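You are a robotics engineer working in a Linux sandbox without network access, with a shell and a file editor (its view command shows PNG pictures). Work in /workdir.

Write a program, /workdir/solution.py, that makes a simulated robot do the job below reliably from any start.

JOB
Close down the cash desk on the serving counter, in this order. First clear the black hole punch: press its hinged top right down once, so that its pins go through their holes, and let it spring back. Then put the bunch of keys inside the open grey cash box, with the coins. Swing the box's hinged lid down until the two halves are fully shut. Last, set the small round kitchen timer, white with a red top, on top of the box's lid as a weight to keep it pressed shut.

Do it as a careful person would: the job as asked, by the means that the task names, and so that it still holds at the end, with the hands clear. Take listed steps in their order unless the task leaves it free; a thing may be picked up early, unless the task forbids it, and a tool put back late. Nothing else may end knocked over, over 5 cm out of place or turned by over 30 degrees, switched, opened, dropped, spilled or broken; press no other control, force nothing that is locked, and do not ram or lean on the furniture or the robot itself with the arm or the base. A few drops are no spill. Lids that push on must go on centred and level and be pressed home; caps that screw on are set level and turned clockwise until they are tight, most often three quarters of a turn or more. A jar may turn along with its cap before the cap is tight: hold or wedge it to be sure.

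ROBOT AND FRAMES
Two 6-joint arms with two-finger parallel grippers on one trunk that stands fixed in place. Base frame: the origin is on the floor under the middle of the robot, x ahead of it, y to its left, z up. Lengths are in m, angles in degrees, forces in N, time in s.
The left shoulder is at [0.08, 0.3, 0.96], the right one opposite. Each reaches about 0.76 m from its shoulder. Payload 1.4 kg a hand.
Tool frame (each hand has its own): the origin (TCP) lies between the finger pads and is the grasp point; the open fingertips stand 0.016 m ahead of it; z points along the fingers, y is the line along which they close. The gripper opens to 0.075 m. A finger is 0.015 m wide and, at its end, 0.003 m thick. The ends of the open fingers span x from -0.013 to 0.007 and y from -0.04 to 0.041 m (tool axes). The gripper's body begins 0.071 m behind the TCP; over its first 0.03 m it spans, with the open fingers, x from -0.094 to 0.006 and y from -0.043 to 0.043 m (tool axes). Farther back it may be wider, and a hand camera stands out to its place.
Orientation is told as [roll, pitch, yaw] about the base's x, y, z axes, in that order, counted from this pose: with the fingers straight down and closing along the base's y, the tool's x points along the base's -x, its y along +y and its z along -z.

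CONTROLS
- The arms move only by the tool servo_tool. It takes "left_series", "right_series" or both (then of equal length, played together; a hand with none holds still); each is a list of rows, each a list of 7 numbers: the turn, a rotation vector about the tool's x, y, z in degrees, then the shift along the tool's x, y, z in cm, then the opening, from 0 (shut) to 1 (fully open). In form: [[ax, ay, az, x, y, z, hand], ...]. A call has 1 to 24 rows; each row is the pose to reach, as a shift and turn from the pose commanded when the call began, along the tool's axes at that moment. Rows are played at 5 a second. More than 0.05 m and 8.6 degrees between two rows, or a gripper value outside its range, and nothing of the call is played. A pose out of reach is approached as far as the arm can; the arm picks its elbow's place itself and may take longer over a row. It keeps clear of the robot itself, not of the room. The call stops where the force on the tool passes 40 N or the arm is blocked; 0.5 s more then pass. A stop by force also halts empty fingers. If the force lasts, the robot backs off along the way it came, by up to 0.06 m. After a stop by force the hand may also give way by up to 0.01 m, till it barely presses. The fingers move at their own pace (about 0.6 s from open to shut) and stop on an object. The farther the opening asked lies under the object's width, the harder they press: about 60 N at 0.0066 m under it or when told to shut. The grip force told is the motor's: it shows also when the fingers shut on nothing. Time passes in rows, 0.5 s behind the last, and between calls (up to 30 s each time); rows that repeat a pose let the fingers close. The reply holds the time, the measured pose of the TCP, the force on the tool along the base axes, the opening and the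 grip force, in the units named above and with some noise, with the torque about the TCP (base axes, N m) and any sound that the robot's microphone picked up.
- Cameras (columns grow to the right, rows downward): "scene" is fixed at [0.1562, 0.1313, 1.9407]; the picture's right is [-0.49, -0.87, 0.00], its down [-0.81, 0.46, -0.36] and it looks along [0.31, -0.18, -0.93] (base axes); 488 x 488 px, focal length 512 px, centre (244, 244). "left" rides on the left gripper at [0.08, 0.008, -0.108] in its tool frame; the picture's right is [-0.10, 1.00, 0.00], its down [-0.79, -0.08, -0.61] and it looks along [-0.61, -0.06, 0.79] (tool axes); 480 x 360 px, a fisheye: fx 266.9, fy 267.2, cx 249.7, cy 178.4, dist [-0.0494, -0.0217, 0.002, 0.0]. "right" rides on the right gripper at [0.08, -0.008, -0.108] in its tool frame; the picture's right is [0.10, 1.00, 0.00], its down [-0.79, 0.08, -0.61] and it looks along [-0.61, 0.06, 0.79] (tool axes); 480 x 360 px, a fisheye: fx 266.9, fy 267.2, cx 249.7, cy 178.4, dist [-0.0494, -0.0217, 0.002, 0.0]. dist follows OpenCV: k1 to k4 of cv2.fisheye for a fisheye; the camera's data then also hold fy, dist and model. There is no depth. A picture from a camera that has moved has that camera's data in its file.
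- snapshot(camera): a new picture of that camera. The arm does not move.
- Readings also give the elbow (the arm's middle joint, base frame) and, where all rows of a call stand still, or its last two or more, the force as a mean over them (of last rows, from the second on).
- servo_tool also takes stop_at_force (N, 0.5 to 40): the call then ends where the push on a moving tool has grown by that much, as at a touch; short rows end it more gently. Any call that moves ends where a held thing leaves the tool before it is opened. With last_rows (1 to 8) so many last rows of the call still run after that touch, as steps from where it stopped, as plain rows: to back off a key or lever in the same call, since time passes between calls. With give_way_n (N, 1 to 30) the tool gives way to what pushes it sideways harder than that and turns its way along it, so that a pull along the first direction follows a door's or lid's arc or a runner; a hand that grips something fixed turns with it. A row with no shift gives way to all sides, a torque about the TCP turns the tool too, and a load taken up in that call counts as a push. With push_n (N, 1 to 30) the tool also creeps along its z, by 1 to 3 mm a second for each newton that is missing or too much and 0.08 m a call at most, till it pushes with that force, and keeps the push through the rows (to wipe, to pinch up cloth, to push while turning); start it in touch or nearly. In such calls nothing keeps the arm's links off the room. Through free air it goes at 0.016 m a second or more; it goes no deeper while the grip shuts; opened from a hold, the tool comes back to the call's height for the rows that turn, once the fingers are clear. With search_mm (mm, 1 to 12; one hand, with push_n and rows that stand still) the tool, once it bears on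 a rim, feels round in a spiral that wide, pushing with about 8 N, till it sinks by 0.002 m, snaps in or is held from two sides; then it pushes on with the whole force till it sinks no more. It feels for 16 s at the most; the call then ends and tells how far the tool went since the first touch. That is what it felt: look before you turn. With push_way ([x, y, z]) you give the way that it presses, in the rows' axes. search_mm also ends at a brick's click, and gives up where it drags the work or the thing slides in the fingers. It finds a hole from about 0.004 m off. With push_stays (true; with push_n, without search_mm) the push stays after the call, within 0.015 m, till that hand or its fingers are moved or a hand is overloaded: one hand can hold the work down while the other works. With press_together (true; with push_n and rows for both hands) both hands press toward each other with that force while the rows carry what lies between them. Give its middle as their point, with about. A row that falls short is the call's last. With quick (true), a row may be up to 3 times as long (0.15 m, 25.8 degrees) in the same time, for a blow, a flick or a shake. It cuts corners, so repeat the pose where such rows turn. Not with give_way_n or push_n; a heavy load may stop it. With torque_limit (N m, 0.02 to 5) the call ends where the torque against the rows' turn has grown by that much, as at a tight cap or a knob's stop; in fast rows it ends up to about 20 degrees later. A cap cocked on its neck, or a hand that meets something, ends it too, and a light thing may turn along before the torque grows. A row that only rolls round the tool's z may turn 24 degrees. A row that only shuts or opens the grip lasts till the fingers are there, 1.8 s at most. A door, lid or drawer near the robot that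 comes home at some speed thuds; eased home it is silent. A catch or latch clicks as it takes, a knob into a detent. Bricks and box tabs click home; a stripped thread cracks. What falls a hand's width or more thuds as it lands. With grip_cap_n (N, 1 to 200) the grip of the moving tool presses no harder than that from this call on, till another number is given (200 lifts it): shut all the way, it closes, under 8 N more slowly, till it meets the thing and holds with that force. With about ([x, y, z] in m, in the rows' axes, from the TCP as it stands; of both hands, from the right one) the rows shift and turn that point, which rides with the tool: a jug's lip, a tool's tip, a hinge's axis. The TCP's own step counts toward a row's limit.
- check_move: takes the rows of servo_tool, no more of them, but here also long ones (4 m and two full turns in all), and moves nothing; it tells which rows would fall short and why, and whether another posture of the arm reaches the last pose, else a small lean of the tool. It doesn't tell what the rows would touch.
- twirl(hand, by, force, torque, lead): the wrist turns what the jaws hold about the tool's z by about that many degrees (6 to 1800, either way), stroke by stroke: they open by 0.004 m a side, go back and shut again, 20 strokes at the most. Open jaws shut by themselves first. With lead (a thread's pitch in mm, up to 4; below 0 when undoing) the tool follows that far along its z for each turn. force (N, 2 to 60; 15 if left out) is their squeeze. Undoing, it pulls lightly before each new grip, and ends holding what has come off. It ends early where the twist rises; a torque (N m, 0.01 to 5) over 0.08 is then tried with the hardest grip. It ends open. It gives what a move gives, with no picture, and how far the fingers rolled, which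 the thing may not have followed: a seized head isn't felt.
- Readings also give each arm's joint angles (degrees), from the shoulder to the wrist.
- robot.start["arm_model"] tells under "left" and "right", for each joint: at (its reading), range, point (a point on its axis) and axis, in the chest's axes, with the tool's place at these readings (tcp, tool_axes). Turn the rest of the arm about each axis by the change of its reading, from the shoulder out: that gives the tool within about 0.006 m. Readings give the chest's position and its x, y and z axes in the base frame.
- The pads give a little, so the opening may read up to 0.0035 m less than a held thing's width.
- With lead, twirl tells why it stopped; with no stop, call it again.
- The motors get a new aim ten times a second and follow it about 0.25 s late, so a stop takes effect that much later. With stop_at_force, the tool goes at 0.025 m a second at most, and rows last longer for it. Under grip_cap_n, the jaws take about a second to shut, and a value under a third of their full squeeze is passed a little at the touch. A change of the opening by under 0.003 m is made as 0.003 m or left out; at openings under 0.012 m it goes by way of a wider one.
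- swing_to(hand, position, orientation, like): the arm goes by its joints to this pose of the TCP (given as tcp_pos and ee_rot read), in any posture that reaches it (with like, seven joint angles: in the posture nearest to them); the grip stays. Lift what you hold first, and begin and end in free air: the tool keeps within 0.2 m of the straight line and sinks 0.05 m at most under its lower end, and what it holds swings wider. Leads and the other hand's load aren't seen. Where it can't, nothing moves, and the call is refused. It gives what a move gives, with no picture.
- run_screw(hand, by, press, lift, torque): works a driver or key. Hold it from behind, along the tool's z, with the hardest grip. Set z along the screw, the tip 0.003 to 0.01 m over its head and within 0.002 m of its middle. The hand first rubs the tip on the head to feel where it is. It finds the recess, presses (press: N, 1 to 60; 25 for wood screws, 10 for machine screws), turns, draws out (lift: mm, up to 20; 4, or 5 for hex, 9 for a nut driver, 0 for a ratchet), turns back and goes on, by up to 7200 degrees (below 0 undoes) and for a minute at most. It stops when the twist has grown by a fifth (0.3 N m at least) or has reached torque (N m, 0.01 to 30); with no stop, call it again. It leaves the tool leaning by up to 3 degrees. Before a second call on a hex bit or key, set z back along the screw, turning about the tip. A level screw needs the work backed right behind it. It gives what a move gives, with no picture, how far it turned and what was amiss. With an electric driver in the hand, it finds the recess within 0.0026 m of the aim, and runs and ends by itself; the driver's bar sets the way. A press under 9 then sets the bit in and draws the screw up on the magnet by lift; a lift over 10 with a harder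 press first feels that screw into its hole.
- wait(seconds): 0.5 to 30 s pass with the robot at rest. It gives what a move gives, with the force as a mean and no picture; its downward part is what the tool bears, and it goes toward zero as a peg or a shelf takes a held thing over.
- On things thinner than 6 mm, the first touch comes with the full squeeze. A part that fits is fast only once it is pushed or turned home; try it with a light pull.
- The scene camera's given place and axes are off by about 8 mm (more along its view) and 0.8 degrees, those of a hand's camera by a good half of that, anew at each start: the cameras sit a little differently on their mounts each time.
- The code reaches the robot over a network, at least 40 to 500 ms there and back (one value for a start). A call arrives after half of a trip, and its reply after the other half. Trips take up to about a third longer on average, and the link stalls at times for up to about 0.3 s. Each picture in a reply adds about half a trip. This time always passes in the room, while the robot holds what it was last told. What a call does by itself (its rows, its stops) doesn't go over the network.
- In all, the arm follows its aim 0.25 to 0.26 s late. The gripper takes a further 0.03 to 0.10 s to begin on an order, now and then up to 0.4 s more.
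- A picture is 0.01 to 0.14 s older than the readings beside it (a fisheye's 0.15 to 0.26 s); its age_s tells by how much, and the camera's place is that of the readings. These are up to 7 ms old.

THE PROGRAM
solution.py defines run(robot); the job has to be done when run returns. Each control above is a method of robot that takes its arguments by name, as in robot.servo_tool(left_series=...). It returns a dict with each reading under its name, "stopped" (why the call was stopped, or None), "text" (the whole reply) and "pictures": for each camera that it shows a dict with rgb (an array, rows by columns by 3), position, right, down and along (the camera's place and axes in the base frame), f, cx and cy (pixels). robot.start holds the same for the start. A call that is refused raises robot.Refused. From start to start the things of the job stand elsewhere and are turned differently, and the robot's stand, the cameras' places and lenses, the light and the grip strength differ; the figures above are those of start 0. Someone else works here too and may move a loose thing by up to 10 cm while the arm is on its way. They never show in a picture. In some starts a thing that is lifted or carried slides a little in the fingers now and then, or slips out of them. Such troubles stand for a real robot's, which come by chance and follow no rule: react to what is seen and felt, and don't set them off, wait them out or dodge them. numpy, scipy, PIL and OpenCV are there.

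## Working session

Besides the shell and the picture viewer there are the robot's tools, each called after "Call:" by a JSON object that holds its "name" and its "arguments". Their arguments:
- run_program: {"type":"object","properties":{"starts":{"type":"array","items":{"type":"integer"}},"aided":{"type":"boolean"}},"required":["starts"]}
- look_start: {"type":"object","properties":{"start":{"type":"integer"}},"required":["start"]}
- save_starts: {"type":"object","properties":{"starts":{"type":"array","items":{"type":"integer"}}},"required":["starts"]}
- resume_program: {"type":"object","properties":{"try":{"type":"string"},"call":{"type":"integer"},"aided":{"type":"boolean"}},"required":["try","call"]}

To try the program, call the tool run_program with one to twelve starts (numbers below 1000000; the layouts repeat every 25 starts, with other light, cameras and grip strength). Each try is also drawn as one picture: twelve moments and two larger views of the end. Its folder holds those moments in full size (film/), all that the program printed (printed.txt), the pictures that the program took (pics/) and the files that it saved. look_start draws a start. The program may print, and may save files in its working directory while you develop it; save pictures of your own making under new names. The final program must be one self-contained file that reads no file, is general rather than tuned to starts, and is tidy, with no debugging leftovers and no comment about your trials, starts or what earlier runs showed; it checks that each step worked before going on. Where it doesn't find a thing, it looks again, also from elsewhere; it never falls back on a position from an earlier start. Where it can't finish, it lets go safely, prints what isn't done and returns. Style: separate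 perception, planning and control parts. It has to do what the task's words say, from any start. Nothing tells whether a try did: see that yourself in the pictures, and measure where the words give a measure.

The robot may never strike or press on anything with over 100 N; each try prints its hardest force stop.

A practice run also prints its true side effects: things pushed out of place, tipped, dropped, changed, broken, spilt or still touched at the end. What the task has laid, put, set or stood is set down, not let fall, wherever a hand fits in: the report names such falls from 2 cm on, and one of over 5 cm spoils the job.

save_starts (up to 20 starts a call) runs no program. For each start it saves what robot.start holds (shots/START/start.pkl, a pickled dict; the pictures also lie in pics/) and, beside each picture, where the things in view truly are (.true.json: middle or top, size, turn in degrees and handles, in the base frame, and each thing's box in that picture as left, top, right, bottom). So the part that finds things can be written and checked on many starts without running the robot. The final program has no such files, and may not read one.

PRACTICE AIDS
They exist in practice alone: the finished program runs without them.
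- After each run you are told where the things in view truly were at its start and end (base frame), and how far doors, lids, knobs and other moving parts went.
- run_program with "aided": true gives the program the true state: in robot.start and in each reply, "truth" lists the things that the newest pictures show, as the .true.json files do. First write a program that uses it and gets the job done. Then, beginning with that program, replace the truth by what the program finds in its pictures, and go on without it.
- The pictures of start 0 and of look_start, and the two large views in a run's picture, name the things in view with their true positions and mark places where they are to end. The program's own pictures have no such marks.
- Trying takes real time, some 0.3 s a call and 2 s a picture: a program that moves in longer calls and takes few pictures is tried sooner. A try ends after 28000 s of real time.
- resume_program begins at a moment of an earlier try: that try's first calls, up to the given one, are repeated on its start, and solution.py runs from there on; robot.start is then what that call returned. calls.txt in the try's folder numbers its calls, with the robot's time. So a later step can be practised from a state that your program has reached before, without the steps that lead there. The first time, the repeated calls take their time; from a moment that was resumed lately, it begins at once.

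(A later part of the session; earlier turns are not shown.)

```bash
cd /workdir && grep -n "def stow_keys" -A75 solution.py | head -190; for s in 200 201 202 203 204 205 206 207 208 209 210 211; do echo -n "$s: "; ls runs/025_start$s/pics/*.png | xargs -n1 basename | sed 's/.png//' | tr '\n' ' '; echo; done
```

```text
1610:    def stow_keys(self):
1611-        if self.desk.keys is None:
1612-            self.search_for("keys")
1613-        if self.desk.over_box(self.desk.keys, 0.0):
1614-            return
1615-        arm, keys, (_, near, over, grasp) = self.close_in("keys", plan_key_grasp, LOOK_OPENING)
1616-        arm.slide(keys @ near)
1617-        keys = self.look_at(arm, "keys", keys)
1618-        shift, swing = apart(arm.pose, keys @ near)
1619-        if shift > 0.015 or swing > 10:
1620-            raise Trouble("the keys have moved")
1621-        arm.slide(keys @ over, opening=KEY_OPENING)
1622-        arm.touch_down(keys @ grasp, 0.014)
1623-        self.pick_up(arm, 30, KEY_BLADE_WIDTH, 0.025)
1624-        plan = plan_key_drop(arm.model, self.desk, grasp.inverse())
1625-        above, over, down = self.carry_to_box(arm, plan, grasp.inverse().apply(KEY_OUTLINE))
1626-        arm.slide(over)
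1627-        arm.touch_down(down, 0.006)
1628-        if arm.holding and arm.pose.p[2] > down.p[2] + 0.02:
1629-            raise Trouble("the keys do not reach the box's floor")
1630-        arm.release(KEY_OPENING)
1631-        arm.follow([arm.pose.shifted(0.015 * UP), over, above])
1632-        arm.release(LOOK_OPENING)
1633-        if not self.desk.over_box(self.spot("keys", arm.view()[0], 0.006), 0.0):
1634-            raise Trouble("the keys are not seen in the box")
1635-
1636-    def swing_lid(self):
1637-        if self.desk.lid == 0.0:
1638-            return
1639-        arm, box, poses = self.close_in("box", plan_lid_swing, FULL_OPENING)
1640-        _, fork, *arc, lowest, outside, _ = box @ poses
1641-        for listener in self.arms.values():
1642-            listener.heard = ""
1643-        arm.slide(fork, 0.003)
1644-        try:
1645-            for pose in arc:
1646-                arm.slide(pose, 0.007)
1647-            arm.slide(lowest, 0.003)
1648-            arm.slide(outside, 0.007)
1649-        finally:
1650-            arm.back_off(0.03)
1651-        self.desk.lid = 0.0
1652-        self.survey()
1653-        if self.desk.lid > 0.0:
1654-            raise Trouble("the lid has stayed up")
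1655-
1656-    def latch_lid(self):
1657-        if any("click" in arm.heard for arm in self.arms.values()):
1658-            return
1659-        arm, box, poses = self.close_in("box", plan_lid_press, 0.0)
1660-        above, over, touch, _ = box @ poses
1661-        arm.slide(over)
1662-        depth = arm.sink(touch, 0.02, lambda: "click" in arm.heard or arm.force > 30 or arm.lag[2] > 0.085, 0.008)
1663-        arm.follow([over, above])
1664-        if "click" not in arm.heard and depth < -0.002:
1665-            raise Trouble("the lid does not go fully shut")
1666-
1667-    def weight_lid(self):
1668-        if self.desk.timer is None:
1669-            self.search_for("timer")
1670-        if self.desk.timer_on_lid():
1671-            return
1672-        arm, timer, (_, _, grasp, _) = self.close_in("timer", plan_timer_grasp, FULL_OPENING)
1673-        for back in (0.048, 0.0):
1674-            goal = (timer @ grasp).backed(back)
1675-            arm.slide(goal, 0.0025)
1676-            timer = self.look_at(arm, "timer", timer)
1677-            if apart(timer @ grasp.backed(back), goal)[0] > 0.012:
1678-                raise Trouble("the timer has moved")
1679-        held = arm.pose.inverse() @ timer
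1680-        self.pick_up(arm, 30, 2 * TIMER_RADIUS - 0.001, 0.03)
1681-        self.desk.timer = None
1682-        taken, held = held, self.look_at_held_timer(arm, Pose(held.p * [1, 0, 1], held.R))
1683-        if apart(taken, held)[0] > 0.013:
1684-            raise Trouble("the timer has slid in the fingers")
1685-        poses = self.carry_to_box(arm, plan_timer_drop(arm.model, self.desk, held), held.apply(TIMER.points[::3]))
200: 000_left 000_right 000_scene 004_scene 009_left 012_left 015_left 023_right 027_right 031_right 038_left 054_left 062_right 066_right 085_right 102_right 106_right 107_scene 146_scene 151_left 154_left 161_left 168_left 173_left 174_left 195_scene 
201: 000_left 000_right 000_scene 004_scene 011_left 014_left 018_left 027_right 030_right 034_right 041_left 058_left 065_right 068_right 073_scene 076_right 079_right 100_scene 103_right 106_right 127_right 142_right 147_right 179_scene 184_right 188_right 192_right 197_right 202_right 203_right 220_scene 
202: 000_left 000_right 000_scene 004_scene 009_left 012_left 015_left 023_right 026_right 029_right 037_left 061_left 068_right 072_right 076_scene 080_right 082_right 102_right 117_right 124_left 165_scene 170_left 173_left 177_left 184_left 188_left 189_left 209_scene 
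203: 000_left 000_right 000_scene 004_scene 011_left 014_left 016_left 024_right 028_right 031_right 038_left 058_left 065_right 069_right 087_right 102_right 105_right 137_scene 142_right 145_right 149_right 155_right 160_right 161_right 177_scene 
204: 000_left 000_right 000_scene 004_scene 011_left 015_left 019_left 027_right 031_right 034_right 040_left 059_left 065_right 068_right 088_right 105_right 113_left 159_scene 164_right 168_right 171_right 177_right 181_right 182_right 200_scene 
205: 000_left 000_right 000_scene 004_scene 011_left 014_left 017_left 027_right 031_right 034_right 041_left 057_left 063_right 066_right 083_right 098_right 102_right 136_scene 141_right 145_right 152_right 158_right 163_right 164_right 181_scene 
206: 000_left 000_right 000_scene 004_scene 011_left 015_left 018_left 028_right 031_right 034_right 040_left 043_left 063_left 070_right 074_right 094_right 111_right 115_right 148_scene 153_left 156_left 160_left 168_left 187_scene 192_left 195_left 199_left 208_left 212_left 213_scene 214_left 234_scene 
207: 000_left 000_right 000_scene 004_scene 011_left 017_left 021_left 029_right 033_right 037_right 044_left 066_left 073_right 076_right 095_scene 099_right 102_right 119_right 135_right 138_right 171_scene 176_left 179_left 182_left 190_left 195_left 196_left 213_scene 
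208: 000_left 000_right 000_scene 004_scene 009_left 012_left 015_left 025_right 029_right 033_right 042_left 060_left 065_right 068_right 071_right 091_right 107_right 112_right 154_scene 159_right 162_right 166_right 172_right 176_right 177_right 195_scene 
209: 000_left 000_right 000_scene 004_scene 009_left 012_left 015_left 023_right 026_right 030_right 037_left 053_left 059_right 062_right 082_right 097_right 102_right 142_scene 147_left 150_left 154_left 161_left 165_left 166_left 185_scene 
210: 000_left 000_right 000_scene 004_scene 011_left 015_left 018_left 028_right 031_right 036_right 044_left 064_left 071_right 075_right 080_scene 084_right 087_right 108_right 122_right 127_right 163_scene 168_left 171_left 175_left 180_left 185_left 186_left 204_scene 
211: 000_left 000_right 000_scene 004_scene 009_left 013_left 017_left 026_right 029_right 033_right 040_left 058_left 065_right 067_right 085_right 100_right 105_right 144_scene 149_right 152_right 156_right 164_right 168_right 169_right 187_scene 
```

```bash
cd /workdir && cat > work/montage.py <<'EOF'
import sys, cv2, numpy as np
run = sys.argv[1]
tiles = []
for item in sys.argv[3:]:
    s, name = item.split(":")
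    im = cv2.imread(f"runs/{run}_start{s}/pics/{name}.png")
    im = cv2.resize(im, (480, 360))
    cv2.putText(im, item, (5, 20), cv2.FONT_HERSHEY_SIMPLEX, 0.7, (0, 255, 255), 2)
    tiles.append(im)
while len(tiles) % 4:
    tiles.append(np.zeros_like(tiles[0]))
cv2.imwrite(sys.argv[2], np.vstack([np.hstack(tiles[i:i + 4]) for i in range(0, len(tiles), 4)]))
EOF
python3 work/montage.py 025 work/m025.png 200:102_right 201:142_right 202:117_right 203:102_right 204:105_right 205:098_right 206:111_right 207:135_right 208:107_right 209:097_right 210:122_right 211:100_right
```

```text
(no output)
```

View /workdir/work/m025.png

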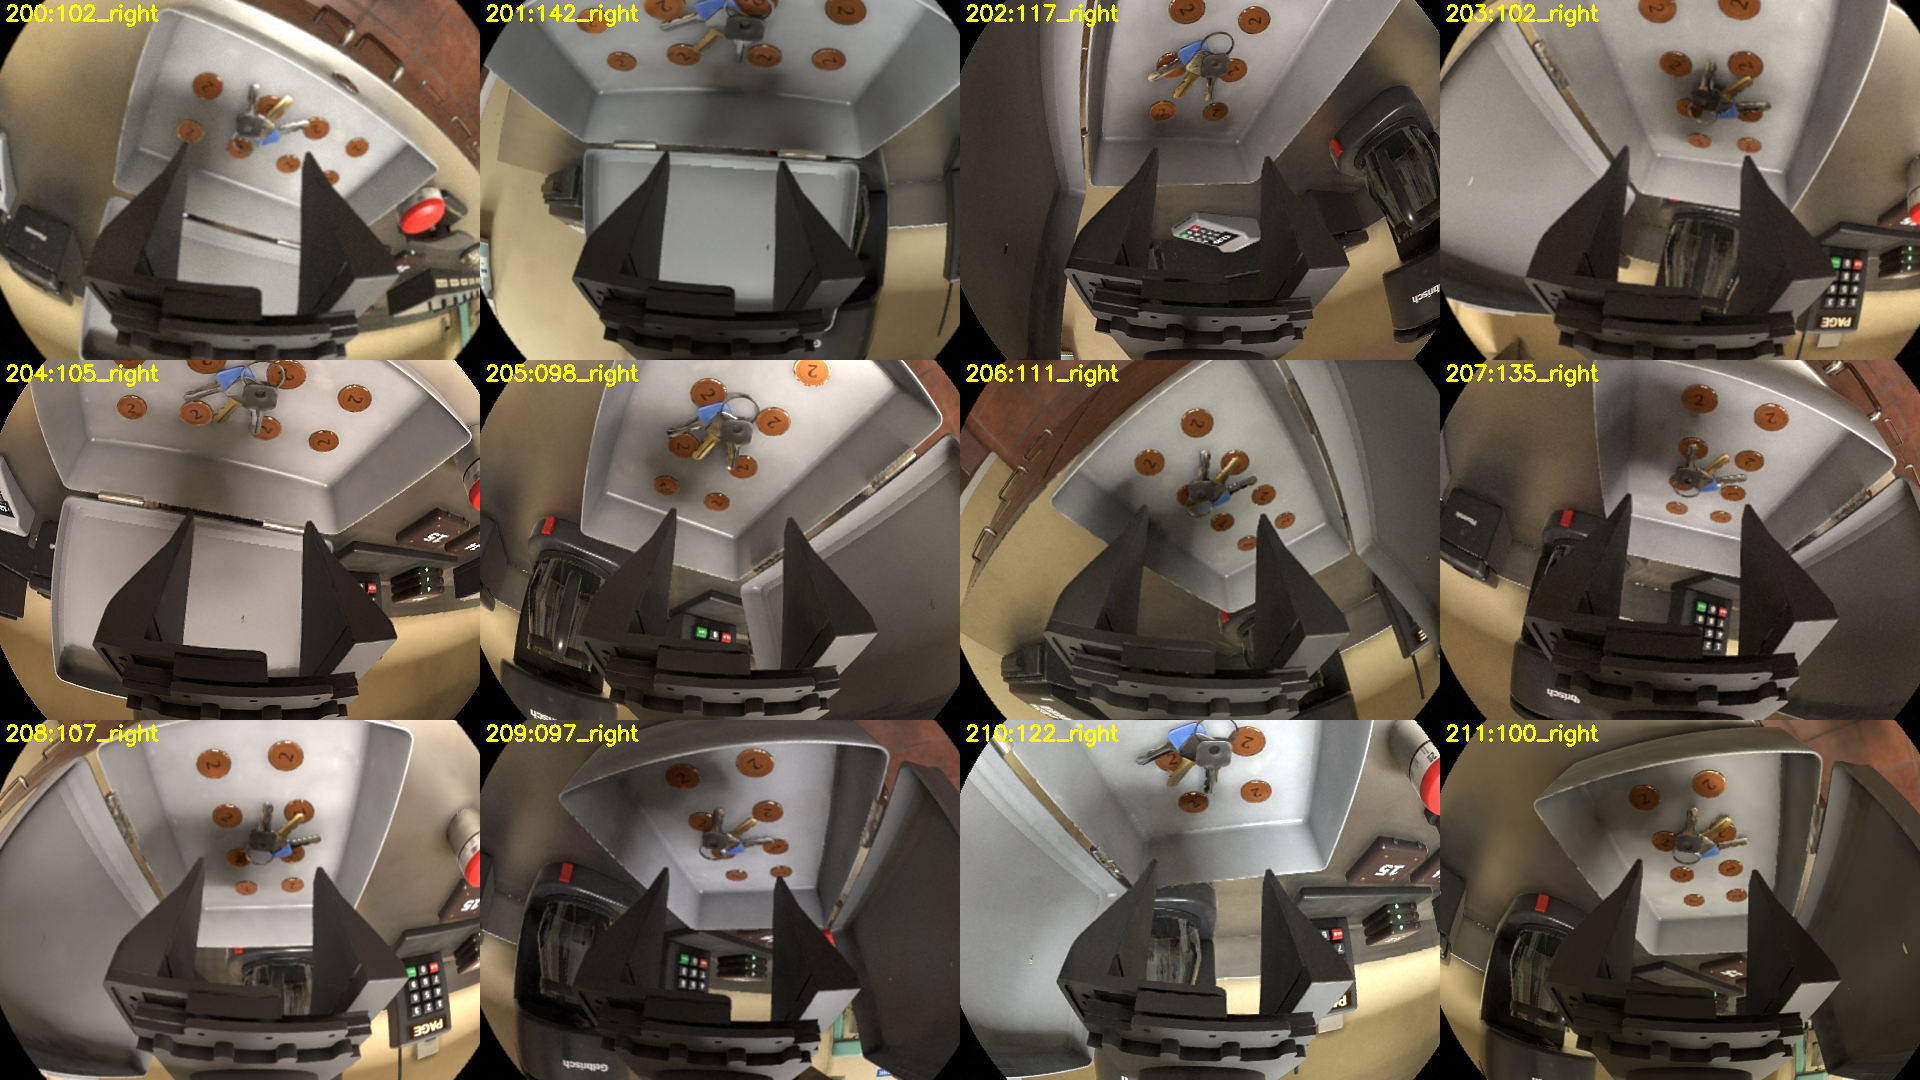

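Call:
{"name": "run_program", "arguments": {"starts": [212,213,214,215,216,217,218,219,220,221,222,223], "aided": false}}

```text
start 212: the program ran to its end; ended at 429 s after 203 calls; force stops 0; side effects: none; picture: runs/026_start212/film.png
truly, at the start (base frame, m): hole punch lever middle [0.51, 0.16, 0.938], turned to -0.0 degrees (shut 0.0, open 16.0); bunch of keys middle [0.455, -0.395, 0.883], turned -58.0 degrees; cash box top [0.531, -0.164, 0.884], turned 43.0 degrees; cash box lid middle [0.442, -0.069, 1.014], turned to 105.0 degrees (shut 0.0, open 105.0); kitchen timer middle [0.454, 0.052, 0.897], turned 91.0 degrees; coin middle [0.462, -0.202, 0.885], turned -13.0 degrees; coin middle [0.498, -0.236, 0.885], turned 147.0 degrees; coin middle [0.496, -0.165, 0.885], turned -53.0 degrees; coin middle [0.532, -0.199, 0.885], turned 107.0 degrees; hole punch middle [0.52, 0.16, 0.899], turned -90.0 degrees; cash box middle [0.531, -0.164, 0.906], turned 43.0 degrees; coin middle [0.53, -0.129, 0.885], turned -93.0 degrees; dial middle [0.454, 0.052, 0.928], turned to 0.0 degrees (shut 0.0, open 355.0); coin middle [0.566, -0.163, 0.885], turned 67.0 degrees; coin middle [0.564, -0.092, 0.885], turned -133.0 degrees; desk bell middle [0.57, 0.52, 0.911], turned 90.0 degrees
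truly, at the end (base frame, m): hole punch lever middle [0.51, 0.16, 0.938], turned to -0.0 degrees (shut 0.0, open 16.0); cash box lid middle [0.533, -0.166, 0.956], turned to -0.0 degrees (shut 0.0, open 105.0); kitchen timer middle [0.56, -0.196, 0.98], turned 24.0 degrees; desk bell middle [0.57, 0.52, 0.911], turned 90.0 degrees; dial middle [0.56, -0.196, 1.01], turned to 0.1 degrees (shut 0.0, open 355.0); hole punch middle [0.52, 0.16, 0.899], turned -90.0 degrees; cash box middle [0.531, -0.164, 0.906], turned 43.0 degrees
truly, parts that move: hole punch lever turns from 0 (shut) to 16 (open) degrees: -0 at the start, -0 to 16 on the way, -0 at the end; cash box lid turns from 0 (shut) to 105 (open) degrees: 105 at the start, -0 to 105 on the way, -0 at the end; dial turns from 0 (shut) to 355 (open) degrees: 0 at the start, 0 to 0.2 on the way, 0.1 at the end; card reader cancel key slides from 0 (shut) to 2 (open) mm: -0 at the start, -0 to -0 on the way, -0 at the end; card reader enter key slides from 0 (shut) to 2 (open) mm: -0 at the start, -0 to -0 on the way, -0 at the end; pager one key slides from 0 (shut) to 4 (open) mm: -0 at the start, -0 to -0 on the way, -0 at the end; butter lid turns from 0 (shut) to 95 (open) degrees: -0 at the start, -0 to -0 on the way, -0 at the end; coffee machine switch turns from -7 (shut) to 7 (open) degrees: -7 at the start, -7 to -7 on the way, -7 at the end
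stow_keys: the right arm was stopped: stopped in row 3 (right hand): the held thing left the tool; the commanded pose is now the measured one
weight_lid: the right arm was stopped: stopped in row 4 (right hand): the held thing left the tool; the commanded pose is now the measured one
The cash desk is closed down.

start 213: the program ran to its end; ended at 358 s after 162 calls; force stops 0; side effects: none; picture: runs/026_start213/film.png
truly, at the start (base frame, m): hole punch lever middle [0.51, 0.21, 0.938], turned to -0.0 degrees (shut 0.0, open 16.0); bunch of keys middle [0.473, -0.435, 0.883], turned -48.0 degrees; cash box top [0.503, -0.127, 0.884], turned -86.0 degrees; cash box lid middle [0.633, -0.118, 1.014], turned to 105.0 degrees (shut 0.0, open 105.0); kitchen timer middle [0.479, 0.083, 0.897], turned 117.0 degrees; coin middle [0.489, -0.205, 0.885], turned -102.0 degrees; coin middle [0.482, -0.155, 0.885], turned -62.0 degrees; hole punch middle [0.52, 0.21, 0.899], turned -90.0 degrees; coin middle [0.538, -0.198, 0.885], turned 98.0 degrees; coin middle [0.475, -0.106, 0.885], turned -22.0 degrees; cash box middle [0.503, -0.127, 0.906], turned -86.0 degrees; coin middle [0.531, -0.148, 0.885], turned 138.0 degrees; dial middle [0.479, 0.083, 0.928], turned to 0.0 degrees (shut 0.0, open 355.0); coin middle [0.468, -0.056, 0.885], turned 18.0 degrees; coin middle [0.524, -0.099, 0.885], turned 178.0 degrees; coin middle [0.517, -0.049, 0.885], turned -142.0 degrees
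truly, at the end (base frame, m): hole punch lever middle [0.51, 0.21, 0.938], turned to -0.0 degrees (shut 0.0, open 16.0); bunch of keys middle [0.432, -0.394, 0.883], turned 20.0 degrees; cash box top [0.503, -0.127, 0.884], turned -86.0 degrees; cash box lid middle [0.633, -0.118, 1.014], turned to 105.0 degrees (shut 0.0, open 105.0); kitchen timer middle [0.479, 0.083, 0.897], turned 117.0 degrees; coin middle [0.489, -0.205, 0.885], turned -102.0 degrees; hole punch middle [0.52, 0.21, 0.899], turned -90.0 degrees; desk bell middle [0.57, 0.57, 0.911], turned 90.0 degrees; coin middle [0.482, -0.155, 0.885], turned -62.0 degrees; coin middle [0.538, -0.198, 0.885], turned 98.0 degrees; card reader enter key middle [0.635, -0.493, 0.905], slid to -0.0 (shut 0.0, open 0.002); card reader cancel key middle [0.64, -0.461, 0.905], slid to -0.0 (shut 0.0, open 0.002); cash box middle [0.503, -0.127, 0.906], turned -86.0 degrees; coin middle [0.475, -0.106, 0.885], turned -22.0 degrees; dial middle [0.479, 0.083, 0.928], turned to 0.0 degrees (shut 0.0, open 355.0); coin middle [0.531, -0.148, 0.885], turned 138.0 degrees
truly, parts that move: hole punch lever turns from 0 (shut) to 16 (open) degrees: -0 at the start, -0 to 16 on the way, -0 at the end; cash box lid turns from 0 (shut) to 105 (open) degrees: 105 at the start, 105 to 105 on the way, 105 at the end; dial turns from 0 (shut) to 355 (open) degrees: 0 at the start, 0 to 0 on the way, 0 at the end; card reader cancel key slides from 0 (shut) to 2 (open) mm: -0 at the start, -0 to -0 on the way, -0 at the end; card reader enter key slides from 0 (shut) to 2 (open) mm: -0 at the start, -0 to -0 on the way, -0 at the end; card reader five key slides from 0 (shut) to 2 (open) mm: -0 at the start, -0 to -0 on the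 way, -0 at the end; butter lid turns from 0 (shut) to 95 (open) degrees: -0 at the start, -0 to -0 on the way, -0 at the end; pager one key slides from 0 (shut) to 4 (open) mm: -0 at the start, -0 to -0 on the way, -0 at the end
stow_keys: the fingers have not got the right hold
stow_keys: the fingers have not got the right hold
stow_keys: the fingers have not got the right hold
stow_keys: the fingers have not got the right hold
stow_keys: the fingers have not got the right hold
stow_keys: the fingers have not got the right hold
Not done: putting the keys in the box; swinging the lid down; pressing the lid home; setting the timer on the lid.

start 214: the program ran to its end; ended at 360 s after 178 calls; force stops 0; side effects: none; picture: runs/026_start214/film.png
truly, at the start (base frame, m): hole punch lever middle [0.51, 0.21, 0.938], turned to -0.0 degrees (shut 0.0, open 16.0); bunch of keys middle [0.599, -0.328, 0.883], turned 54.0 degrees; cash box top [0.528, -0.107, 0.884], turned 96.0 degrees; cash box lid middle [0.399, -0.121, 1.014], turned to 105.0 degrees (shut 0.0, open 105.0); kitchen timer middle [0.453, 0.093, 0.897], turned -64.0 degrees; hole punch middle [0.52, 0.21, 0.899], turned -90.0 degrees; coin middle [0.517, -0.185, 0.885], turned 40.0 degrees; dial middle [0.453, 0.093, 0.928], turned to 0.0 degrees (shut 0.0, open 355.0); coin middle [0.508, -0.136, 0.885], turned 0.0 degrees; coin middle [0.499, -0.087, 0.885], turned -40.0 degrees; coin middle [0.566, -0.176, 0.885], turned -160.0 degrees; cash box middle [0.528, -0.107, 0.906], turned 96.0 degrees; coin middle [0.557, -0.127, 0.885], turned 160.0 degrees; coin middle [0.49, -0.038, 0.885], turned -80.0 degrees; coin middle [0.548, -0.078, 0.885], turned 120.0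 degrees; coin middle [0.539, -0.029, 0.885], turned 80.0 degrees
truly, at the end (base frame, m): hole punch lever middle [0.51, 0.21, 0.938], turned to -0.0 degrees (shut 0.0, open 16.0); cash box lid middle [0.532, -0.108, 0.956], turned to -0.0 degrees (shut 0.0, open 105.0); kitchen timer middle [0.492, -0.111, 0.98], turned -71.0 degrees; hole punch middle [0.52, 0.21, 0.899], turned -90.0 degrees; desk bell middle [0.57, 0.57, 0.911], turned 90.0 degrees; dial middle [0.492, -0.111, 1.01], turned to 0.0 degrees (shut 0.0, open 355.0); card reader enter key middle [0.635, -0.493, 0.905], slid to -0.0 (shut 0.0, open 0.002); card reader cancel key middle [0.64, -0.461, 0.905], slid to -0.0 (shut 0.0, open 0.002)
truly, parts that move: hole punch lever turns from 0 (shut) to 16 (open) degrees: -0 at the start, -0 to 16 on the way, -0 at the end; cash box lid turns from 0 (shut) to 105 (open) degrees: 105 at the start, -0 to 105 on the way, -0 at the end; dial turns from 0 (shut) to 355 (open) degrees: 0 at the start, 0 to 0 on the way, 0 at the end; card reader cancel key slides from 0 (shut) to 2 (open) mm: -0 at the start, -0 to -0 on the way, -0 at the end; card reader enter key slides from 0 (shut) to 2 (open) mm: -0 at the start, -0 to -0 on the way, -0 at the end; butter lid turns from 0 (shut) to 95 (open) degrees: -0 at the start, -0 to -0 on the way, -0 at the end; card reader five key slides from 0 (shut) to 2 (open) mm: -0 at the start, -0 to -0 on the way, -0 at the end; coffee machine switch turns from -7 (shut) to 7 (open) degrees: -7 at the start, -7 to -7 on the way, -7 at the end
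weight_lid: the hand does not see the timer as expected
The cash desk is closed down.

start 215: the program ran to its end; ended at 371 s after 165 calls; force stops 0; side effects: none; picture: runs/026_start215/film.png
truly, at the start (base frame, m): hole punch lever middle [0.51, 0.16, 0.938], turned to -0.0 degrees (shut 0.0, open 16.0); bunch of keys middle [0.537, -0.416, 0.883], turned -47.0 degrees; cash box top [0.56, -0.173, 0.884], turned 85.0 degrees; cash box lid middle [0.43, -0.163, 1.014], turned to 105.0 degrees (shut 0.0, open 105.0); kitchen timer middle [0.44, 0.037, 0.897], turned 154.0 degrees; coin middle [0.534, -0.248, 0.885], turned 29.0 degrees; hole punch middle [0.52, 0.16, 0.899], turned -90.0 degrees; coin middle [0.584, -0.248, 0.885], turned -171.0 degrees; coin middle [0.535, -0.198, 0.885], turned -11.0 degrees; card reader cancel key middle [0.64, -0.511, 0.905], slid to -0.0 (shut 0.0, open 0.002); card reader enter key middle [0.635, -0.543, 0.905], slid to -0.0 (shut 0.0, open 0.002); coin middle [0.585, -0.198, 0.885], turned 149.0 degrees; dial middle [0.44, 0.037, 0.928], turned to 0.0 degrees (shut 0.0, open 355.0); cash box middle [0.56, -0.173, 0.906], turned 85.0 degrees; coin middle [0.535, -0.148, 0.885], turned -51.0 degrees; card reader five key middle [0.669, -0.533, 0.911], slid to -0.0 (shut 0.0, open 0.002)
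truly, at the end (base frame, m): hole punch lever middle [0.51, 0.16, 0.938], turned to -0.0 degrees (shut 0.0, open 16.0); cash box top [0.56, -0.173, 0.884], turned 85.0 degrees; cash box lid middle [0.562, -0.173, 0.956], turned to -0.0 degrees (shut 0.0, open 105.0); kitchen timer middle [0.606, -0.177, 0.98], turned 101.0 degrees; desk bell middle [0.57, 0.52, 0.911], turned 90.0 degrees; hole punch middle [0.52, 0.16, 0.899], turned -90.0 degrees; coin middle [0.584, -0.248, 0.885], turned -171.0 degrees; coin middle [0.535, -0.148, 0.885], turned -51.0 degrees; cash box middle [0.56, -0.173, 0.906], turned 85.0 degrees; card reader cancel key middle [0.64, -0.511, 0.905], slid to -0.0 (shut 0.0, open 0.002); card reader enter key middle [0.635, -0.543, 0.905], slid to -0.0 (shut 0.0, open 0.002); coin middle [0.585, -0.198, 0.885], turned 149.0 degrees; dial middle [0.606, -0.177, 1.01], turned to 0.0 degrees (shut 0.0, open 355.0)
truly, parts that move: hole punch lever turns from 0 (shut) to 16 (open) degrees: -0 at the start, -0 to 16 on the way, -0 at the end; cash box lid turns from 0 (shut) to 105 (open) degrees: 105 at the start, -0 to 105 on the way, -0 at the end; card reader cancel key slides from 0 (shut) to 2 (open) mm: -0 at the start, -0 to -0 on the way, -0 at the end; card reader enter key slides from 0 (shut) to 2 (open) mm: -0 at the start, -0 to -0 on the way, -0 at the end; dial turns from 0 (shut) to 355 (open) degrees: 0 at the start, 0 to 0 on the way, 0 at the end; card reader five key slides from 0 (shut) to 2 (open) mm: -0 at the start, -0 to -0 on the way, -0 at the end; butter lid turns from 0 (shut) to 95 (open) degrees: -0 at the start, -0 to -0 on the way, -0 at the end; coffee machine switch turns from -7 (shut) to 7 (open) degrees: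 -7 at the start, -7 to -7 on the way, -7 at the end
stow_keys: the keys are not seen in the box
The cash desk is closed down.

start 216: the program ran to its end; ended at 567 s after 292 calls; force stops 0; side effects: none; picture: runs/026_start216/film.png
truly, at the start (base frame, m): hole punch lever middle [0.51, 0.21, 0.938], turned to -0.0 degrees (shut 0.0, open 16.0); bunch of keys middle [0.459, -0.344, 0.883], turned 88.0 degrees; cash box top [0.55, -0.1, 0.884], turned -94.0 degrees; cash box lid middle [0.68, -0.109, 1.014], turned to 105.0 degrees (shut 0.0, open 105.0); kitchen timer middle [0.554, 0.093, 0.897], turned -119.0 degrees; hole punch middle [0.52, 0.21, 0.899], turned -90.0 degrees; coin middle [0.525, -0.175, 0.885], turned -110.0 degrees; coin middle [0.525, -0.125, 0.885], turned -70.0 degrees; coin middle [0.575, -0.175, 0.885], turned 90.0 degrees; coin middle [0.525, -0.075, 0.885], turned -30.0 degrees; cash box middle [0.55, -0.1, 0.906], turned -94.0 degrees; coin middle [0.575, -0.125, 0.885], turned 130.0 degrees; dial middle [0.554, 0.093, 0.928], turned to 0.0 degrees (shut 0.0, open 355.0); coin middle [0.575, -0.075, 0.885], turned 170.0 degrees; coin middle [0.525, -0.025, 0.885], turned 10.0 degrees; guest pager middle [0.67, 0.3, 0.89], turned -90.0 degrees
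truly, at the end (base frame, m): hole punch lever middle [0.508, 0.213, 0.938], turned to -0.0 degrees (shut 0.0, open 16.0); cash box lid middle [0.549, -0.101, 0.956], turned to -0.0 degrees (shut 0.0, open 105.0); kitchen timer middle [0.518, -0.07, 0.98], turned -127.0 degrees; hole punch middle [0.518, 0.213, 0.899], turned -92.0 degrees; desk bell middle [0.57, 0.57, 0.911], turned 90.0 degrees; card reader enter key middle [0.635, -0.493, 0.905], slid to -0.0 (shut 0.0, open 0.002); card reader cancel key middle [0.64, -0.461, 0.905], slid to -0.0 (shut 0.0, open 0.002)
truly, parts that move: hole punch lever turns from 0 (shut) to 16 (open) degrees: -0 at the start, -0 to 16 on the way, -0 at the end; cash box lid turns from 0 (shut) to 105 (open) degrees: 105 at the start, -0 to 105 on the way, -0 at the end; dial turns from 0 (shut) to 355 (open) degrees: 0 at the start, 0 to 0 on the way, 0 at the end; card reader cancel key slides from 0 (shut) to 2 (open) mm: -0 at the start, -0 to -0 on the way, -0 at the end; card reader enter key slides from 0 (shut) to 2 (open) mm: -0 at the start, -0 to -0 on the way, -0 at the end; butter lid turns from 0 (shut) to 95 (open) degrees: -0 at the start, -0 to -0 on the way, -0 at the end; coffee machine switch turns from -7 (shut) to 7 (open) degrees: -7 at the start, -7 to -7 on the way, -7 at the end; card reader five key slides from 0 (shut) to 2 (open) mm: -0 at the start, -0 to -0 on the way, -0 at the end
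stow_keys: the right arm was stopped: stopped in row 7 (right hand): the held thing left the tool; the commanded pose is now the measured one
stow_keys: the right arm was stopped: stopped in row 1 (right hand): the held thing left the tool; the commanded pose is now the measured one
weight_lid: the timer is not seen in the fingers
weight_lid: the timer is not seen in the fingers
The cash desk is closed down.

start 217: the program ran to its end; ended at 310 s after 160 calls; force stops 0; side effects: none; picture: runs/026_start217/film.png
truly, at the start (base frame, m): hole punch lever middle [0.51, 0.21, 0.938], turned to -0.0 degrees (shut 0.0, open 16.0); bunch of keys middle [0.538, -0.296, 0.883], turned -13.0 degrees; cash box top [0.546, -0.12, 0.884], turned 4.0 degrees; cash box lid middle [0.537, 0.01, 1.014], turned to 105.0 degrees (shut 0.0, open 105.0); kitchen timer middle [0.533, 0.079, 0.897], turned 108.0 degrees; coin middle [0.475, -0.155, 0.885], turned 108.0 degrees; hole punch middle [0.52, 0.21, 0.899], turned -90.0 degrees; coin middle [0.468, -0.106, 0.885], turned -52.0 degrees; coin middle [0.525, -0.148, 0.885], turned 68.0 degrees; coin middle [0.518, -0.099, 0.885], turned -92.0 degrees; cash box middle [0.546, -0.12, 0.906], turned 4.0 degrees; coin middle [0.574, -0.141, 0.885], turned 28.0 degrees; dial middle [0.533, 0.079, 0.928], turned to 0.0 degrees (shut 0.0, open 355.0); coin middle [0.567, -0.092, 0.885], turned -132.0 degrees; coin middle [0.624, -0.134, 0.885], turned -12.0 degrees; guest pager middle [0.67, 0.3, 0.89], turned -90.0 degrees
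truly, at the end (base frame, m): hole punch lever middle [0.51, 0.21, 0.938], turned to -0.0 degrees (shut 0.0, open 16.0); cash box lid middle [0.546, -0.123, 0.956], turned to -0.0 degrees (shut 0.0, open 105.0); kitchen timer middle [0.549, -0.168, 0.98], turned 146.0 degrees; hole punch middle [0.52, 0.21, 0.899], turned -90.0 degrees; desk bell middle [0.57, 0.57, 0.911], turned 90.0 degrees; dial middle [0.549, -0.168, 1.01], turned to 0.0 degrees (shut 0.0, open 355.0); card reader cancel key middle [0.64, -0.461, 0.905], slid to -0.0 (shut 0.0, open 0.002)
truly, parts that move: hole punch lever turns from 0 (shut) to 16 (open) degrees: -0 at the start, -0 to 16 on the way, -0 at the end; cash box lid turns from 0 (shut) to 105 (open) degrees: 105 at the start, -0 to 105 on the way, -0 at the end; dial turns from 0 (shut) to 355 (open) degrees: 0 at the start, 0 to 0 on the way, 0 at the end; card reader cancel key slides from 0 (shut) to 2 (open) mm: -0 at the start, -0 to -0 on the way, -0 at the end; card reader enter key slides from 0 (shut) to 2 (open) mm: -0 at the start, -0 to -0 on the way, -0 at the end; pager one key slides from 0 (shut) to 4 (open) mm: -0 at the start, -0 to -0 on the way, -0 at the end; coffee machine switch turns from -7 (shut) to 7 (open) degrees: -7 at the start, -7 to -7 on the way, -7 at the end; card reader five key slides from 0 (shut) to 2 (open) mm: -0 at the start, -0 to -0 on the way, -0 at the end
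The cash desk is closed down.

start 218: the program ran to its end; ended at 297 s after 153 calls; force stops 0; side effects: none; picture: runs/026_start218/film.png
truly, at the start (base frame, m): hole punch lever middle [0.51, 0.21, 0.938], turned to -0.0 degrees (shut 0.0, open 16.0); bunch of keys middle [0.502, -0.339, 0.883], turned 26.0 degrees; cash box top [0.531, -0.128, 0.884], turned 10.0 degrees; cash box lid middle [0.508, 0.0, 1.014], turned to 105.0 degrees (shut 0.0, open 105.0); kitchen timer middle [0.569, 0.08, 0.897], turned 168.0 degrees; coin middle [0.464, -0.17, 0.885], turned 114.0 degrees; coin middle [0.452, -0.122, 0.885], turned -46.0 degrees; hole punch middle [0.52, 0.21, 0.899], turned -90.0 degrees; coin middle [0.513, -0.158, 0.885], turned 74.0 degrees; coin middle [0.501, -0.11, 0.885], turned -86.0 degrees; cash box middle [0.531, -0.128, 0.906], turned 10.0 degrees; coin middle [0.561, -0.146, 0.885], turned 34.0 degrees; coin middle [0.549, -0.098, 0.885], turned -126.0 degrees; coin middle [0.61, -0.134, 0.885], turned -6.0 degrees; dial middle [0.569, 0.08, 0.928], turned to 0.0 degrees (shut 0.0, open 355.0); coin middle [0.598, -0.086, 0.885], turned -166.0 degrees
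truly, at the end (base frame, m): hole punch lever middle [0.51, 0.21, 0.938], turned to -0.0 degrees (shut 0.0, open 16.0); cash box lid middle [0.531, -0.13, 0.956], turned to -0.0 degrees (shut 0.0, open 105.0); kitchen timer middle [0.542, -0.175, 0.98], turned 100.0 degrees; hole punch middle [0.52, 0.21, 0.899], turned -90.0 degrees; desk bell middle [0.57, 0.57, 0.911], turned 90.0 degrees; dial middle [0.542, -0.175, 1.01], turned to 0.0 degrees (shut 0.0, open 355.0); card reader enter key middle [0.635, -0.493, 0.905], slid to -0.0 (shut 0.0, open 0.002); card reader cancel key middle [0.64, -0.461, 0.905], slid to -0.0 (shut 0.0, open 0.002); cash box middle [0.531, -0.128, 0.906], turned 10.0 degrees
truly, parts that move: hole punch lever turns from 0 (shut) to 16 (open) degrees: -0 at the start, -0 to 16 on the way, -0 at the end; cash box lid turns from 0 (shut) to 105 (open) degrees: 105 at the start, -0 to 105 on the way, -0 at the end; dial turns from 0 (shut) to 355 (open) degrees: 0 at the start, 0 to 0 on the way, 0 at the end; card reader cancel key slides from 0 (shut) to 2 (open) mm: -0 at the start, -0 to -0 on the way, -0 at the end; card reader enter key slides from 0 (shut) to 2 (open) mm: -0 at the start, -0 to -0 on the way, -0 at the end; coffee machine switch turns from -7 (shut) to 7 (open) degrees: -7 at the start, -7 to -7 on the way, -7 at the end; butter lid turns from 0 (shut) to 95 (open) degrees: -0 at the start, -0 to -0 on the way, -0 at the end; pager one key slides from 0 (shut) to 4 (open) mm: -0 at the start, -0 to -0 on the way, -0 at the end
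The cash desk is closed down.

start 219: the program ran to its end; ended at 384 s after 169 calls; force stops 0; side effects: none; picture: runs/026_start219/film.png
truly, at the start (base frame, m): hole punch lever middle [0.51, 0.21, 0.938], turned to -0.0 degrees (shut 0.0, open 16.0); bunch of keys middle [0.548, -0.405, 0.883], turned 173.0 degrees; cash box top [0.502, -0.134, 0.884], turned -176.0 degrees; cash box lid middle [0.51, -0.264, 1.014], turned to 105.0 degrees (shut 0.0, open 105.0); kitchen timer middle [0.571, 0.082, 0.897], turned 86.0 degrees; hole punch middle [0.52, 0.21, 0.899], turned -90.0 degrees; coin middle [0.431, -0.169, 0.885], turned 8.0 degrees; coin middle [0.481, -0.162, 0.885], turned 48.0 degrees; card reader cancel key middle [0.64, -0.461, 0.905], slid to -0.0 (shut 0.0, open 0.002); card reader enter key middle [0.635, -0.493, 0.905], slid to -0.0 (shut 0.0, open 0.002); coin middle [0.424, -0.119, 0.885], turned 168.0 degrees; coin middle [0.53, -0.155, 0.885], turned 88.0 degrees; cash box middle [0.502, -0.134, 0.906], turned -176.0 degrees; card reader five key middle [0.669, -0.483, 0.911], slid to -0.0 (shut 0.0, open 0.002); coin middle [0.474, -0.113, 0.885], turned -152.0 degrees; coin middle [0.58, -0.149, 0.885], turned 128.0 degrees
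truly, at the end (base frame, m): hole punch lever middle [0.51, 0.21, 0.938], turned to -0.0 degrees (shut 0.0, open 16.0); cash box lid middle [0.502, -0.131, 0.956], turned to -0.0 degrees (shut 0.0, open 105.0); kitchen timer middle [0.503, -0.095, 0.98], turned 147.0 degrees; coin middle [0.431, -0.168, 0.885], turned 8.0 degrees; hole punch middle [0.52, 0.21, 0.899], turned -90.0 degrees; coin middle [0.481, -0.161, 0.885], turned 48.0 degrees; desk bell middle [0.57, 0.57, 0.911], turned 90.0 degrees; cash box middle [0.502, -0.133, 0.906], turned -176.0 degrees; coin middle [0.53, -0.155, 0.885], turned 88.0 degrees; dial middle [0.503, -0.095, 1.01], turned to 0.0 degrees (shut 0.0, open 355.0); card reader enter key middle [0.635, -0.493, 0.905], slid to -0.0 (shut 0.0, open 0.002); card reader cancel key middle [0.64, -0.461, 0.905], slid to -0.0 (shut 0.0, open 0.002)
truly, parts that move: hole punch lever turns from 0 (shut) to 16 (open) degrees: -0 at the start, -0 to 16 on the way, -0 at the end; cash box lid turns from 0 (shut) to 105 (open) degrees: 105 at the start, -0 to 105 on the way, -0 at the end; card reader cancel key slides from 0 (shut) to 2 (open) mm: -0 at the start, -0 to -0 on the way, -0 at the end; card reader enter key slides from 0 (shut) to 2 (open) mm: -0 at the start, -0 to -0 on the way, -0 at the end; card reader five key slides from 0 (shut) to 2 (open) mm: -0 at the start, -0 to -0 on the way, -0 at the end; dial turns from 0 (shut) to 355 (open) degrees: 0 at the start, 0 to 0 on the way, 0 at the end; butter lid turns from 0 (shut) to 95 (open) degrees: -0 at the start, -0 to -0 on the way, -0 at the end; pager one key slides from 0 (shut) to 4 (open) mm: -0 at the start, -0 to -0 on the way, -0 at the end
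The cash desk is closed down.

start 220: the program ran to its end; ended at 314 s after 157 calls; force stops 0; side effects: none; picture: runs/026_start220/film.png
truly, at the start (base frame, m): hole punch lever middle [0.46, 0.16, 0.938], turned to -0.0 degrees (shut 0.0, open 16.0); bunch of keys middle [0.477, -0.47, 0.883], turned -156.0 degrees; cash box top [0.465, -0.163, 0.884], turned -137.0 degrees; cash box lid middle [0.554, -0.258, 1.014], turned to 105.0 degrees (shut 0.0, open 105.0); kitchen timer middle [0.483, 0.04, 0.897], turned 12.0 degrees; coin middle [0.432, -0.235, 0.885], turned 47.0 degrees; coin middle [0.395, -0.201, 0.885], turned -153.0 degrees; hole punch middle [0.47, 0.16, 0.899], turned -90.0 degrees; coin middle [0.466, -0.198, 0.885], turned 87.0 degrees; coin middle [0.43, -0.164, 0.885], turned -113.0 degrees; cash box middle [0.465, -0.163, 0.906], turned -137.0 degrees; coin middle [0.5, -0.162, 0.885], turned 127.0 degrees; coin middle [0.464, -0.128, 0.885], turned -73.0 degrees; desk bell middle [0.52, 0.52, 0.911], turned 90.0 degrees; guest pager middle [0.62, 0.25, 0.89], turned -90.0 degrees; dial middle [0.483, 0.04, 0.928], turned to 0.0 degrees (shut 0.0, open 355.0)
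truly, at the end (base frame, m): hole punch lever middle [0.46, 0.16, 0.938], turned to -0.0 degrees (shut 0.0, open 16.0); bunch of keys middle [0.477, -0.173, 0.888], turned 172.0 degrees; cash box top [0.466, -0.171, 0.884], turned -134.0 degrees; cash box lid middle [0.465, -0.17, 0.956], turned to -0.0 degrees (shut 0.0, open 105.0); kitchen timer middle [0.435, -0.142, 0.98], turned -41.0 degrees; coin middle [0.438, -0.245, 0.885], turned 50.0 degrees; desk bell middle [0.52, 0.52, 0.911], turned 90.0 degrees; dial middle [0.435, -0.142, 1.01], turned to 0.0 degrees (shut 0.0, open 355.0); coin middle [0.47, -0.207, 0.885], turned 90.0 degrees; cash box middle [0.466, -0.171, 0.906], turned -134.0 degrees; hole punch middle [0.47, 0.16, 0.899], turned -90.0 degrees; card reader cancel key middle [0.59, -0.511, 0.905], slid to -0.0 (shut 0.0, open 0.002); coin middle [0.509, -0.18, 0.885], turned 127.0 degrees; card reader enter key middle [0.585, -0.543, 0.905], slid to -0.0 (shut 0.0, open 0.002); card reader five key middle [0.619, -0.533, 0.911], slid to -0.0 (shut 0.0, open 0.002); guest pager middle [0.62, 0.25, 0.89], turned -90.0 degrees
truly, parts that move: hole punch lever turns from 0 (shut) to 16 (open) degrees: -0 at the start, -0 to 16 on the way, -0 at the end; cash box lid turns from 0 (shut) to 105 (open) degrees: 105 at the start, -0 to 105 on the way, -0 at the end; dial turns from 0 (shut) to 355 (open) degrees: 0 at the start, 0 to 0 on the way, 0 at the end; card reader cancel key slides from 0 (shut) to 2 (open) mm: -0 at the start, -0 to -0 on the way, -0 at the end; card reader enter key slides from 0 (shut) to 2 (open) mm: -0 at the start, -0 to -0 on the way, -0 at the end; butter lid turns from 0 (shut) to 95 (open) degrees: -0 at the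 start, -0 to -0 on the way, -0 at the end; card reader five key slides from 0 (shut) to 2 (open) mm: -0 at the start, -0 to -0 on the way, -0 at the end; coffee machine lid turns from 0 (shut) to 100 (open) degrees: -0 at the start, -0 to -0 on the way, -0 at the end
The cash desk is closed down.

start 221: the program ran to its end; ended at 339 s after 167 calls; force stops 0; side effects: none; picture: runs/026_start221/film.png
truly, at the start (base frame, m): hole punch lever middle [0.56, 0.26, 0.938], turned to -0.0 degrees (shut 0.0, open 16.0); bunch of keys middle [0.502, -0.221, 0.883], turned -58.0 degrees; cash box top [0.568, -0.035, 0.884], turned 8.0 degrees; cash box lid middle [0.549, 0.094, 1.014], turned to 105.0 degrees (shut 0.0, open 105.0); kitchen timer middle [0.543, 0.127, 0.897], turned -57.0 degrees; hole punch middle [0.57, 0.26, 0.899], turned -90.0 degrees; dial middle [0.543, 0.127, 0.928], turned to 0.0 degrees (shut 0.0, open 355.0); coin middle [0.5, -0.076, 0.885], turned 113.0 degrees; coin middle [0.549, -0.065, 0.885], turned 72.0 degrees; coin middle [0.489, -0.027, 0.885], turned -48.0 degrees; card reader cancel key middle [0.69, -0.411, 0.905], slid to -0.0 (shut 0.0, open 0.002); cash box middle [0.568, -0.035, 0.906], turned 8.0 degrees; coin middle [0.538, -0.016, 0.885], turned -88.0 degrees; coin middle [0.598, -0.054, 0.885], turned 32.0 degrees; guest pager middle [0.72, 0.35, 0.89], turned -90.0 degrees; guest pager middle [0.72, 0.21, 0.89], turned -90.0 degrees
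truly, at the end (base frame, m): hole punch lever middle [0.56, 0.26, 0.938], turned to -0.0 degrees (shut 0.0, open 16.0); cash box lid middle [0.568, -0.037, 0.956], turned to -0.0 degrees (shut 0.0, open 105.0); kitchen timer middle [0.551, 0.006, 0.98], turned -94.0 degrees; hole punch middle [0.57, 0.26, 0.899], turned -90.0 degrees
truly, parts that move: hole punch lever turns from 0 (shut) to 16 (open) degrees: -0 at the start, -0 to 16 on the way, -0 at the end; cash box lid turns from 0 (shut) to 105 (open) degrees: 105 at the start, -0 to 105 on the way, -0 at the end; dial turns from 0 (shut) to 355 (open) degrees: 0 at the start, 0 to 0 on the way, 0 at the end; card reader cancel key slides from 0 (shut) to 2 (open) mm: -0 at the start, -0 to -0 on the way, -0 at the end; coffee machine switch turns from -7 (shut) to 7 (open) degrees: -7 at the start, -7 to -7 on the way, -7 at the end; card reader enter key slides from 0 (shut) to 2 (open) mm: -0 at the start, -0 to -0 on the way, -0 at the end; card reader five key slides from 0 (shut) to 2 (open) mm: -0 at the start, -0 to -0 on the way, -0 at the end
The cash desk is closed down.

start 222: the program ran to its end; ended at 368 s after 177 calls; force stops 0; side effects: none; picture: runs/026_start222/film.png
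truly, at the start (base frame, m): hole punch lever middle [0.56, 0.26, 0.938], turned to -0.0 degrees (shut 0.0, open 16.0); bunch of keys middle [0.613, -0.316, 0.883], turned 16.0 degrees; cash box top [0.566, -0.097, 0.884], turned -86.0 degrees; cash box lid middle [0.696, -0.087, 1.014], turned to 105.0 degrees (shut 0.0, open 105.0); kitchen timer middle [0.485, 0.135, 0.897], turned -86.0 degrees; hole punch middle [0.57, 0.26, 0.899], turned -90.0 degrees; dial middle [0.485, 0.135, 0.928], turned to 0.0 degrees (shut 0.0, open 355.0); coin middle [0.552, -0.175, 0.885], turned -101.0 degrees; coin middle [0.545, -0.125, 0.885], turned -61.0 degrees; coin middle [0.602, -0.167, 0.885], turned 98.0 degrees; cash box middle [0.566, -0.097, 0.906], turned -86.0 degrees; coin middle [0.538, -0.076, 0.885], turned -21.0 degrees; coin middle [0.594, -0.118, 0.885], turned 138.0 degrees; coin middle [0.587, -0.069, 0.885], turned 179.0 degrees; coin middle [0.53, -0.027, 0.885], turned 19.0 degrees; card reader cancel key middle [0.69, -0.411, 0.905], slid to -0.0 (shut 0.0, open 0.002)
truly, at the end (base frame, m): hole punch lever middle [0.56, 0.26, 0.938], turned to -0.0 degrees (shut 0.0, open 16.0); bunch of keys middle [0.565, -0.093, 0.888], turned -25.0 degrees; cash box top [0.567, -0.098, 0.884], turned -85.0 degrees; cash box lid middle [0.564, -0.098, 0.956], turned to -0.0 degrees (shut 0.0, open 105.0); kitchen timer middle [0.525, -0.1, 0.98], turned -131.0 degrees; hole punch middle [0.57, 0.26, 0.899], turned -90.0 degrees; coin middle [0.553, -0.175, 0.885], turned -101.0 degrees; dial middle [0.525, -0.1, 1.01], turned to 0.0 degrees (shut 0.0, open 355.0); coin middle [0.546, -0.126, 0.885], turned -61.0 degrees
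truly, parts that move: hole punch lever turns from 0 (shut) to 16 (open) degrees: -0 at the start, -0 to 16 on the way, -0 at the end; cash box lid turns from 0 (shut) to 105 (open) degrees: 105 at the start, -0 to 105 on the way, -0 at the end; dial turns from 0 (shut) to 355 (open) degrees: 0 at the start, 0 to 0 on the way, 0 at the end; card reader cancel key slides from 0 (shut) to 2 (open) mm: -0 at the start, -0 to -0 on the way, -0 at the end; card reader enter key slides from 0 (shut) to 2 (open) mm: -0 at the start, -0 to -0 on the way, -0 at the end; coffee machine switch turns from -7 (shut) to 7 (open) degrees: -7 at the start, -7 to -7 on the way, -7 at the end; card reader five key slides from 0 (shut) to 2 (open) mm: -0 at the start, -0 to -0 on the way, -0 at the end; butter lid turns from 0 (shut) to 95 (open) degrees: -0 at the start, -0 to -0 on the way, -0 at the end
stow_keys: the keys have moved
The cash desk is closed down.

start 223: the program ran to its end; ended at 301 s after 154 calls; force stops 0; side effects: none; picture: runs/026_start223/film.png
truly, at the start (base frame, m): hole punch lever middle [0.51, 0.21, 0.938], turned to -0.0 degrees (shut 0.0, open 16.0); bunch of keys middle [0.479, -0.424, 0.883], turned -80.0 degrees; cash box top [0.529, -0.113, 0.884], turned 17.0 degrees; cash box lid middle [0.49, 0.011, 1.014], turned to 105.0 degrees (shut 0.0, open 105.0); kitchen timer middle [0.54, 0.099, 0.897], turned 85.0 degrees; coin middle [0.468, -0.164, 0.885], turned 121.0 degrees; coin middle [0.45, -0.117, 0.885], turned -39.0 degrees; hole punch middle [0.52, 0.21, 0.899], turned -90.0 degrees; coin middle [0.515, -0.145, 0.885], turned 81.0 degrees; coin middle [0.497, -0.099, 0.885], turned -79.0 degrees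; cash box middle [0.529, -0.113, 0.906], turned 17.0 degrees; coin middle [0.561, -0.127, 0.885], turned 41.0 degrees; dial middle [0.54, 0.099, 0.928], turned to 0.0 degrees (shut 0.0, open 355.0); coin middle [0.543, -0.081, 0.885], turned -119.0 degrees; coin middle [0.608, -0.109, 0.885], turned 1.0 degrees; guest pager middle [0.67, 0.3, 0.89], turned -90.0 degrees
truly, at the end (base frame, m): hole punch lever middle [0.51, 0.21, 0.938], turned to -0.0 degrees (shut 0.0, open 16.0); cash box lid middle [0.53, -0.115, 0.956], turned to -0.0 degrees (shut 0.0, open 105.0); kitchen timer middle [0.543, -0.155, 0.98], turned 16.0 degrees; hole punch middle [0.52, 0.21, 0.899], turned -90.0 degrees; desk bell middle [0.57, 0.57, 0.911], turned 90.0 degrees; dial middle [0.543, -0.155, 1.01], turned to 0.0 degrees (shut 0.0, open 355.0); card reader enter key middle [0.635, -0.493, 0.905], slid to -0.0 (shut 0.0, open 0.002); card reader cancel key middle [0.64, -0.461, 0.905], slid to -0.0 (shut 0.0, open 0.002)
truly, parts that move: hole punch lever turns from 0 (shut) to 16 (open) degrees: -0 at the start, -0 to 16 on the way, -0 at the end; cash box lid turns from 0 (shut) to 105 (open) degrees: 105 at the start, -0 to 105 on the way, -0 at the end; dial turns from 0 (shut) to 355 (open) degrees: 0 at the start, 0 to 0 on the way, 0 at the end; card reader cancel key slides from 0 (shut) to 2 (open) mm: -0 at the start, -0 to -0 on the way, -0 at the end; card reader enter key slides from 0 (shut) to 2 (open) mm: -0 at the start, -0 to -0 on the way, -0 at the end; coffee machine switch turns from -7 (shut) to 7 (open) degrees: -7 at the start, -7 to -7 on the way, -7 at the end; butter lid turns from 0 (shut) to 95 (open) degrees: -0 at the start, -0 to -0 on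 the way, -0 at the end; card reader five key slides from 0 (shut) to 2 (open) mm: -0 at the start, -0 to -0 on the way, -0 at the end
The cash desk is closed down.
```

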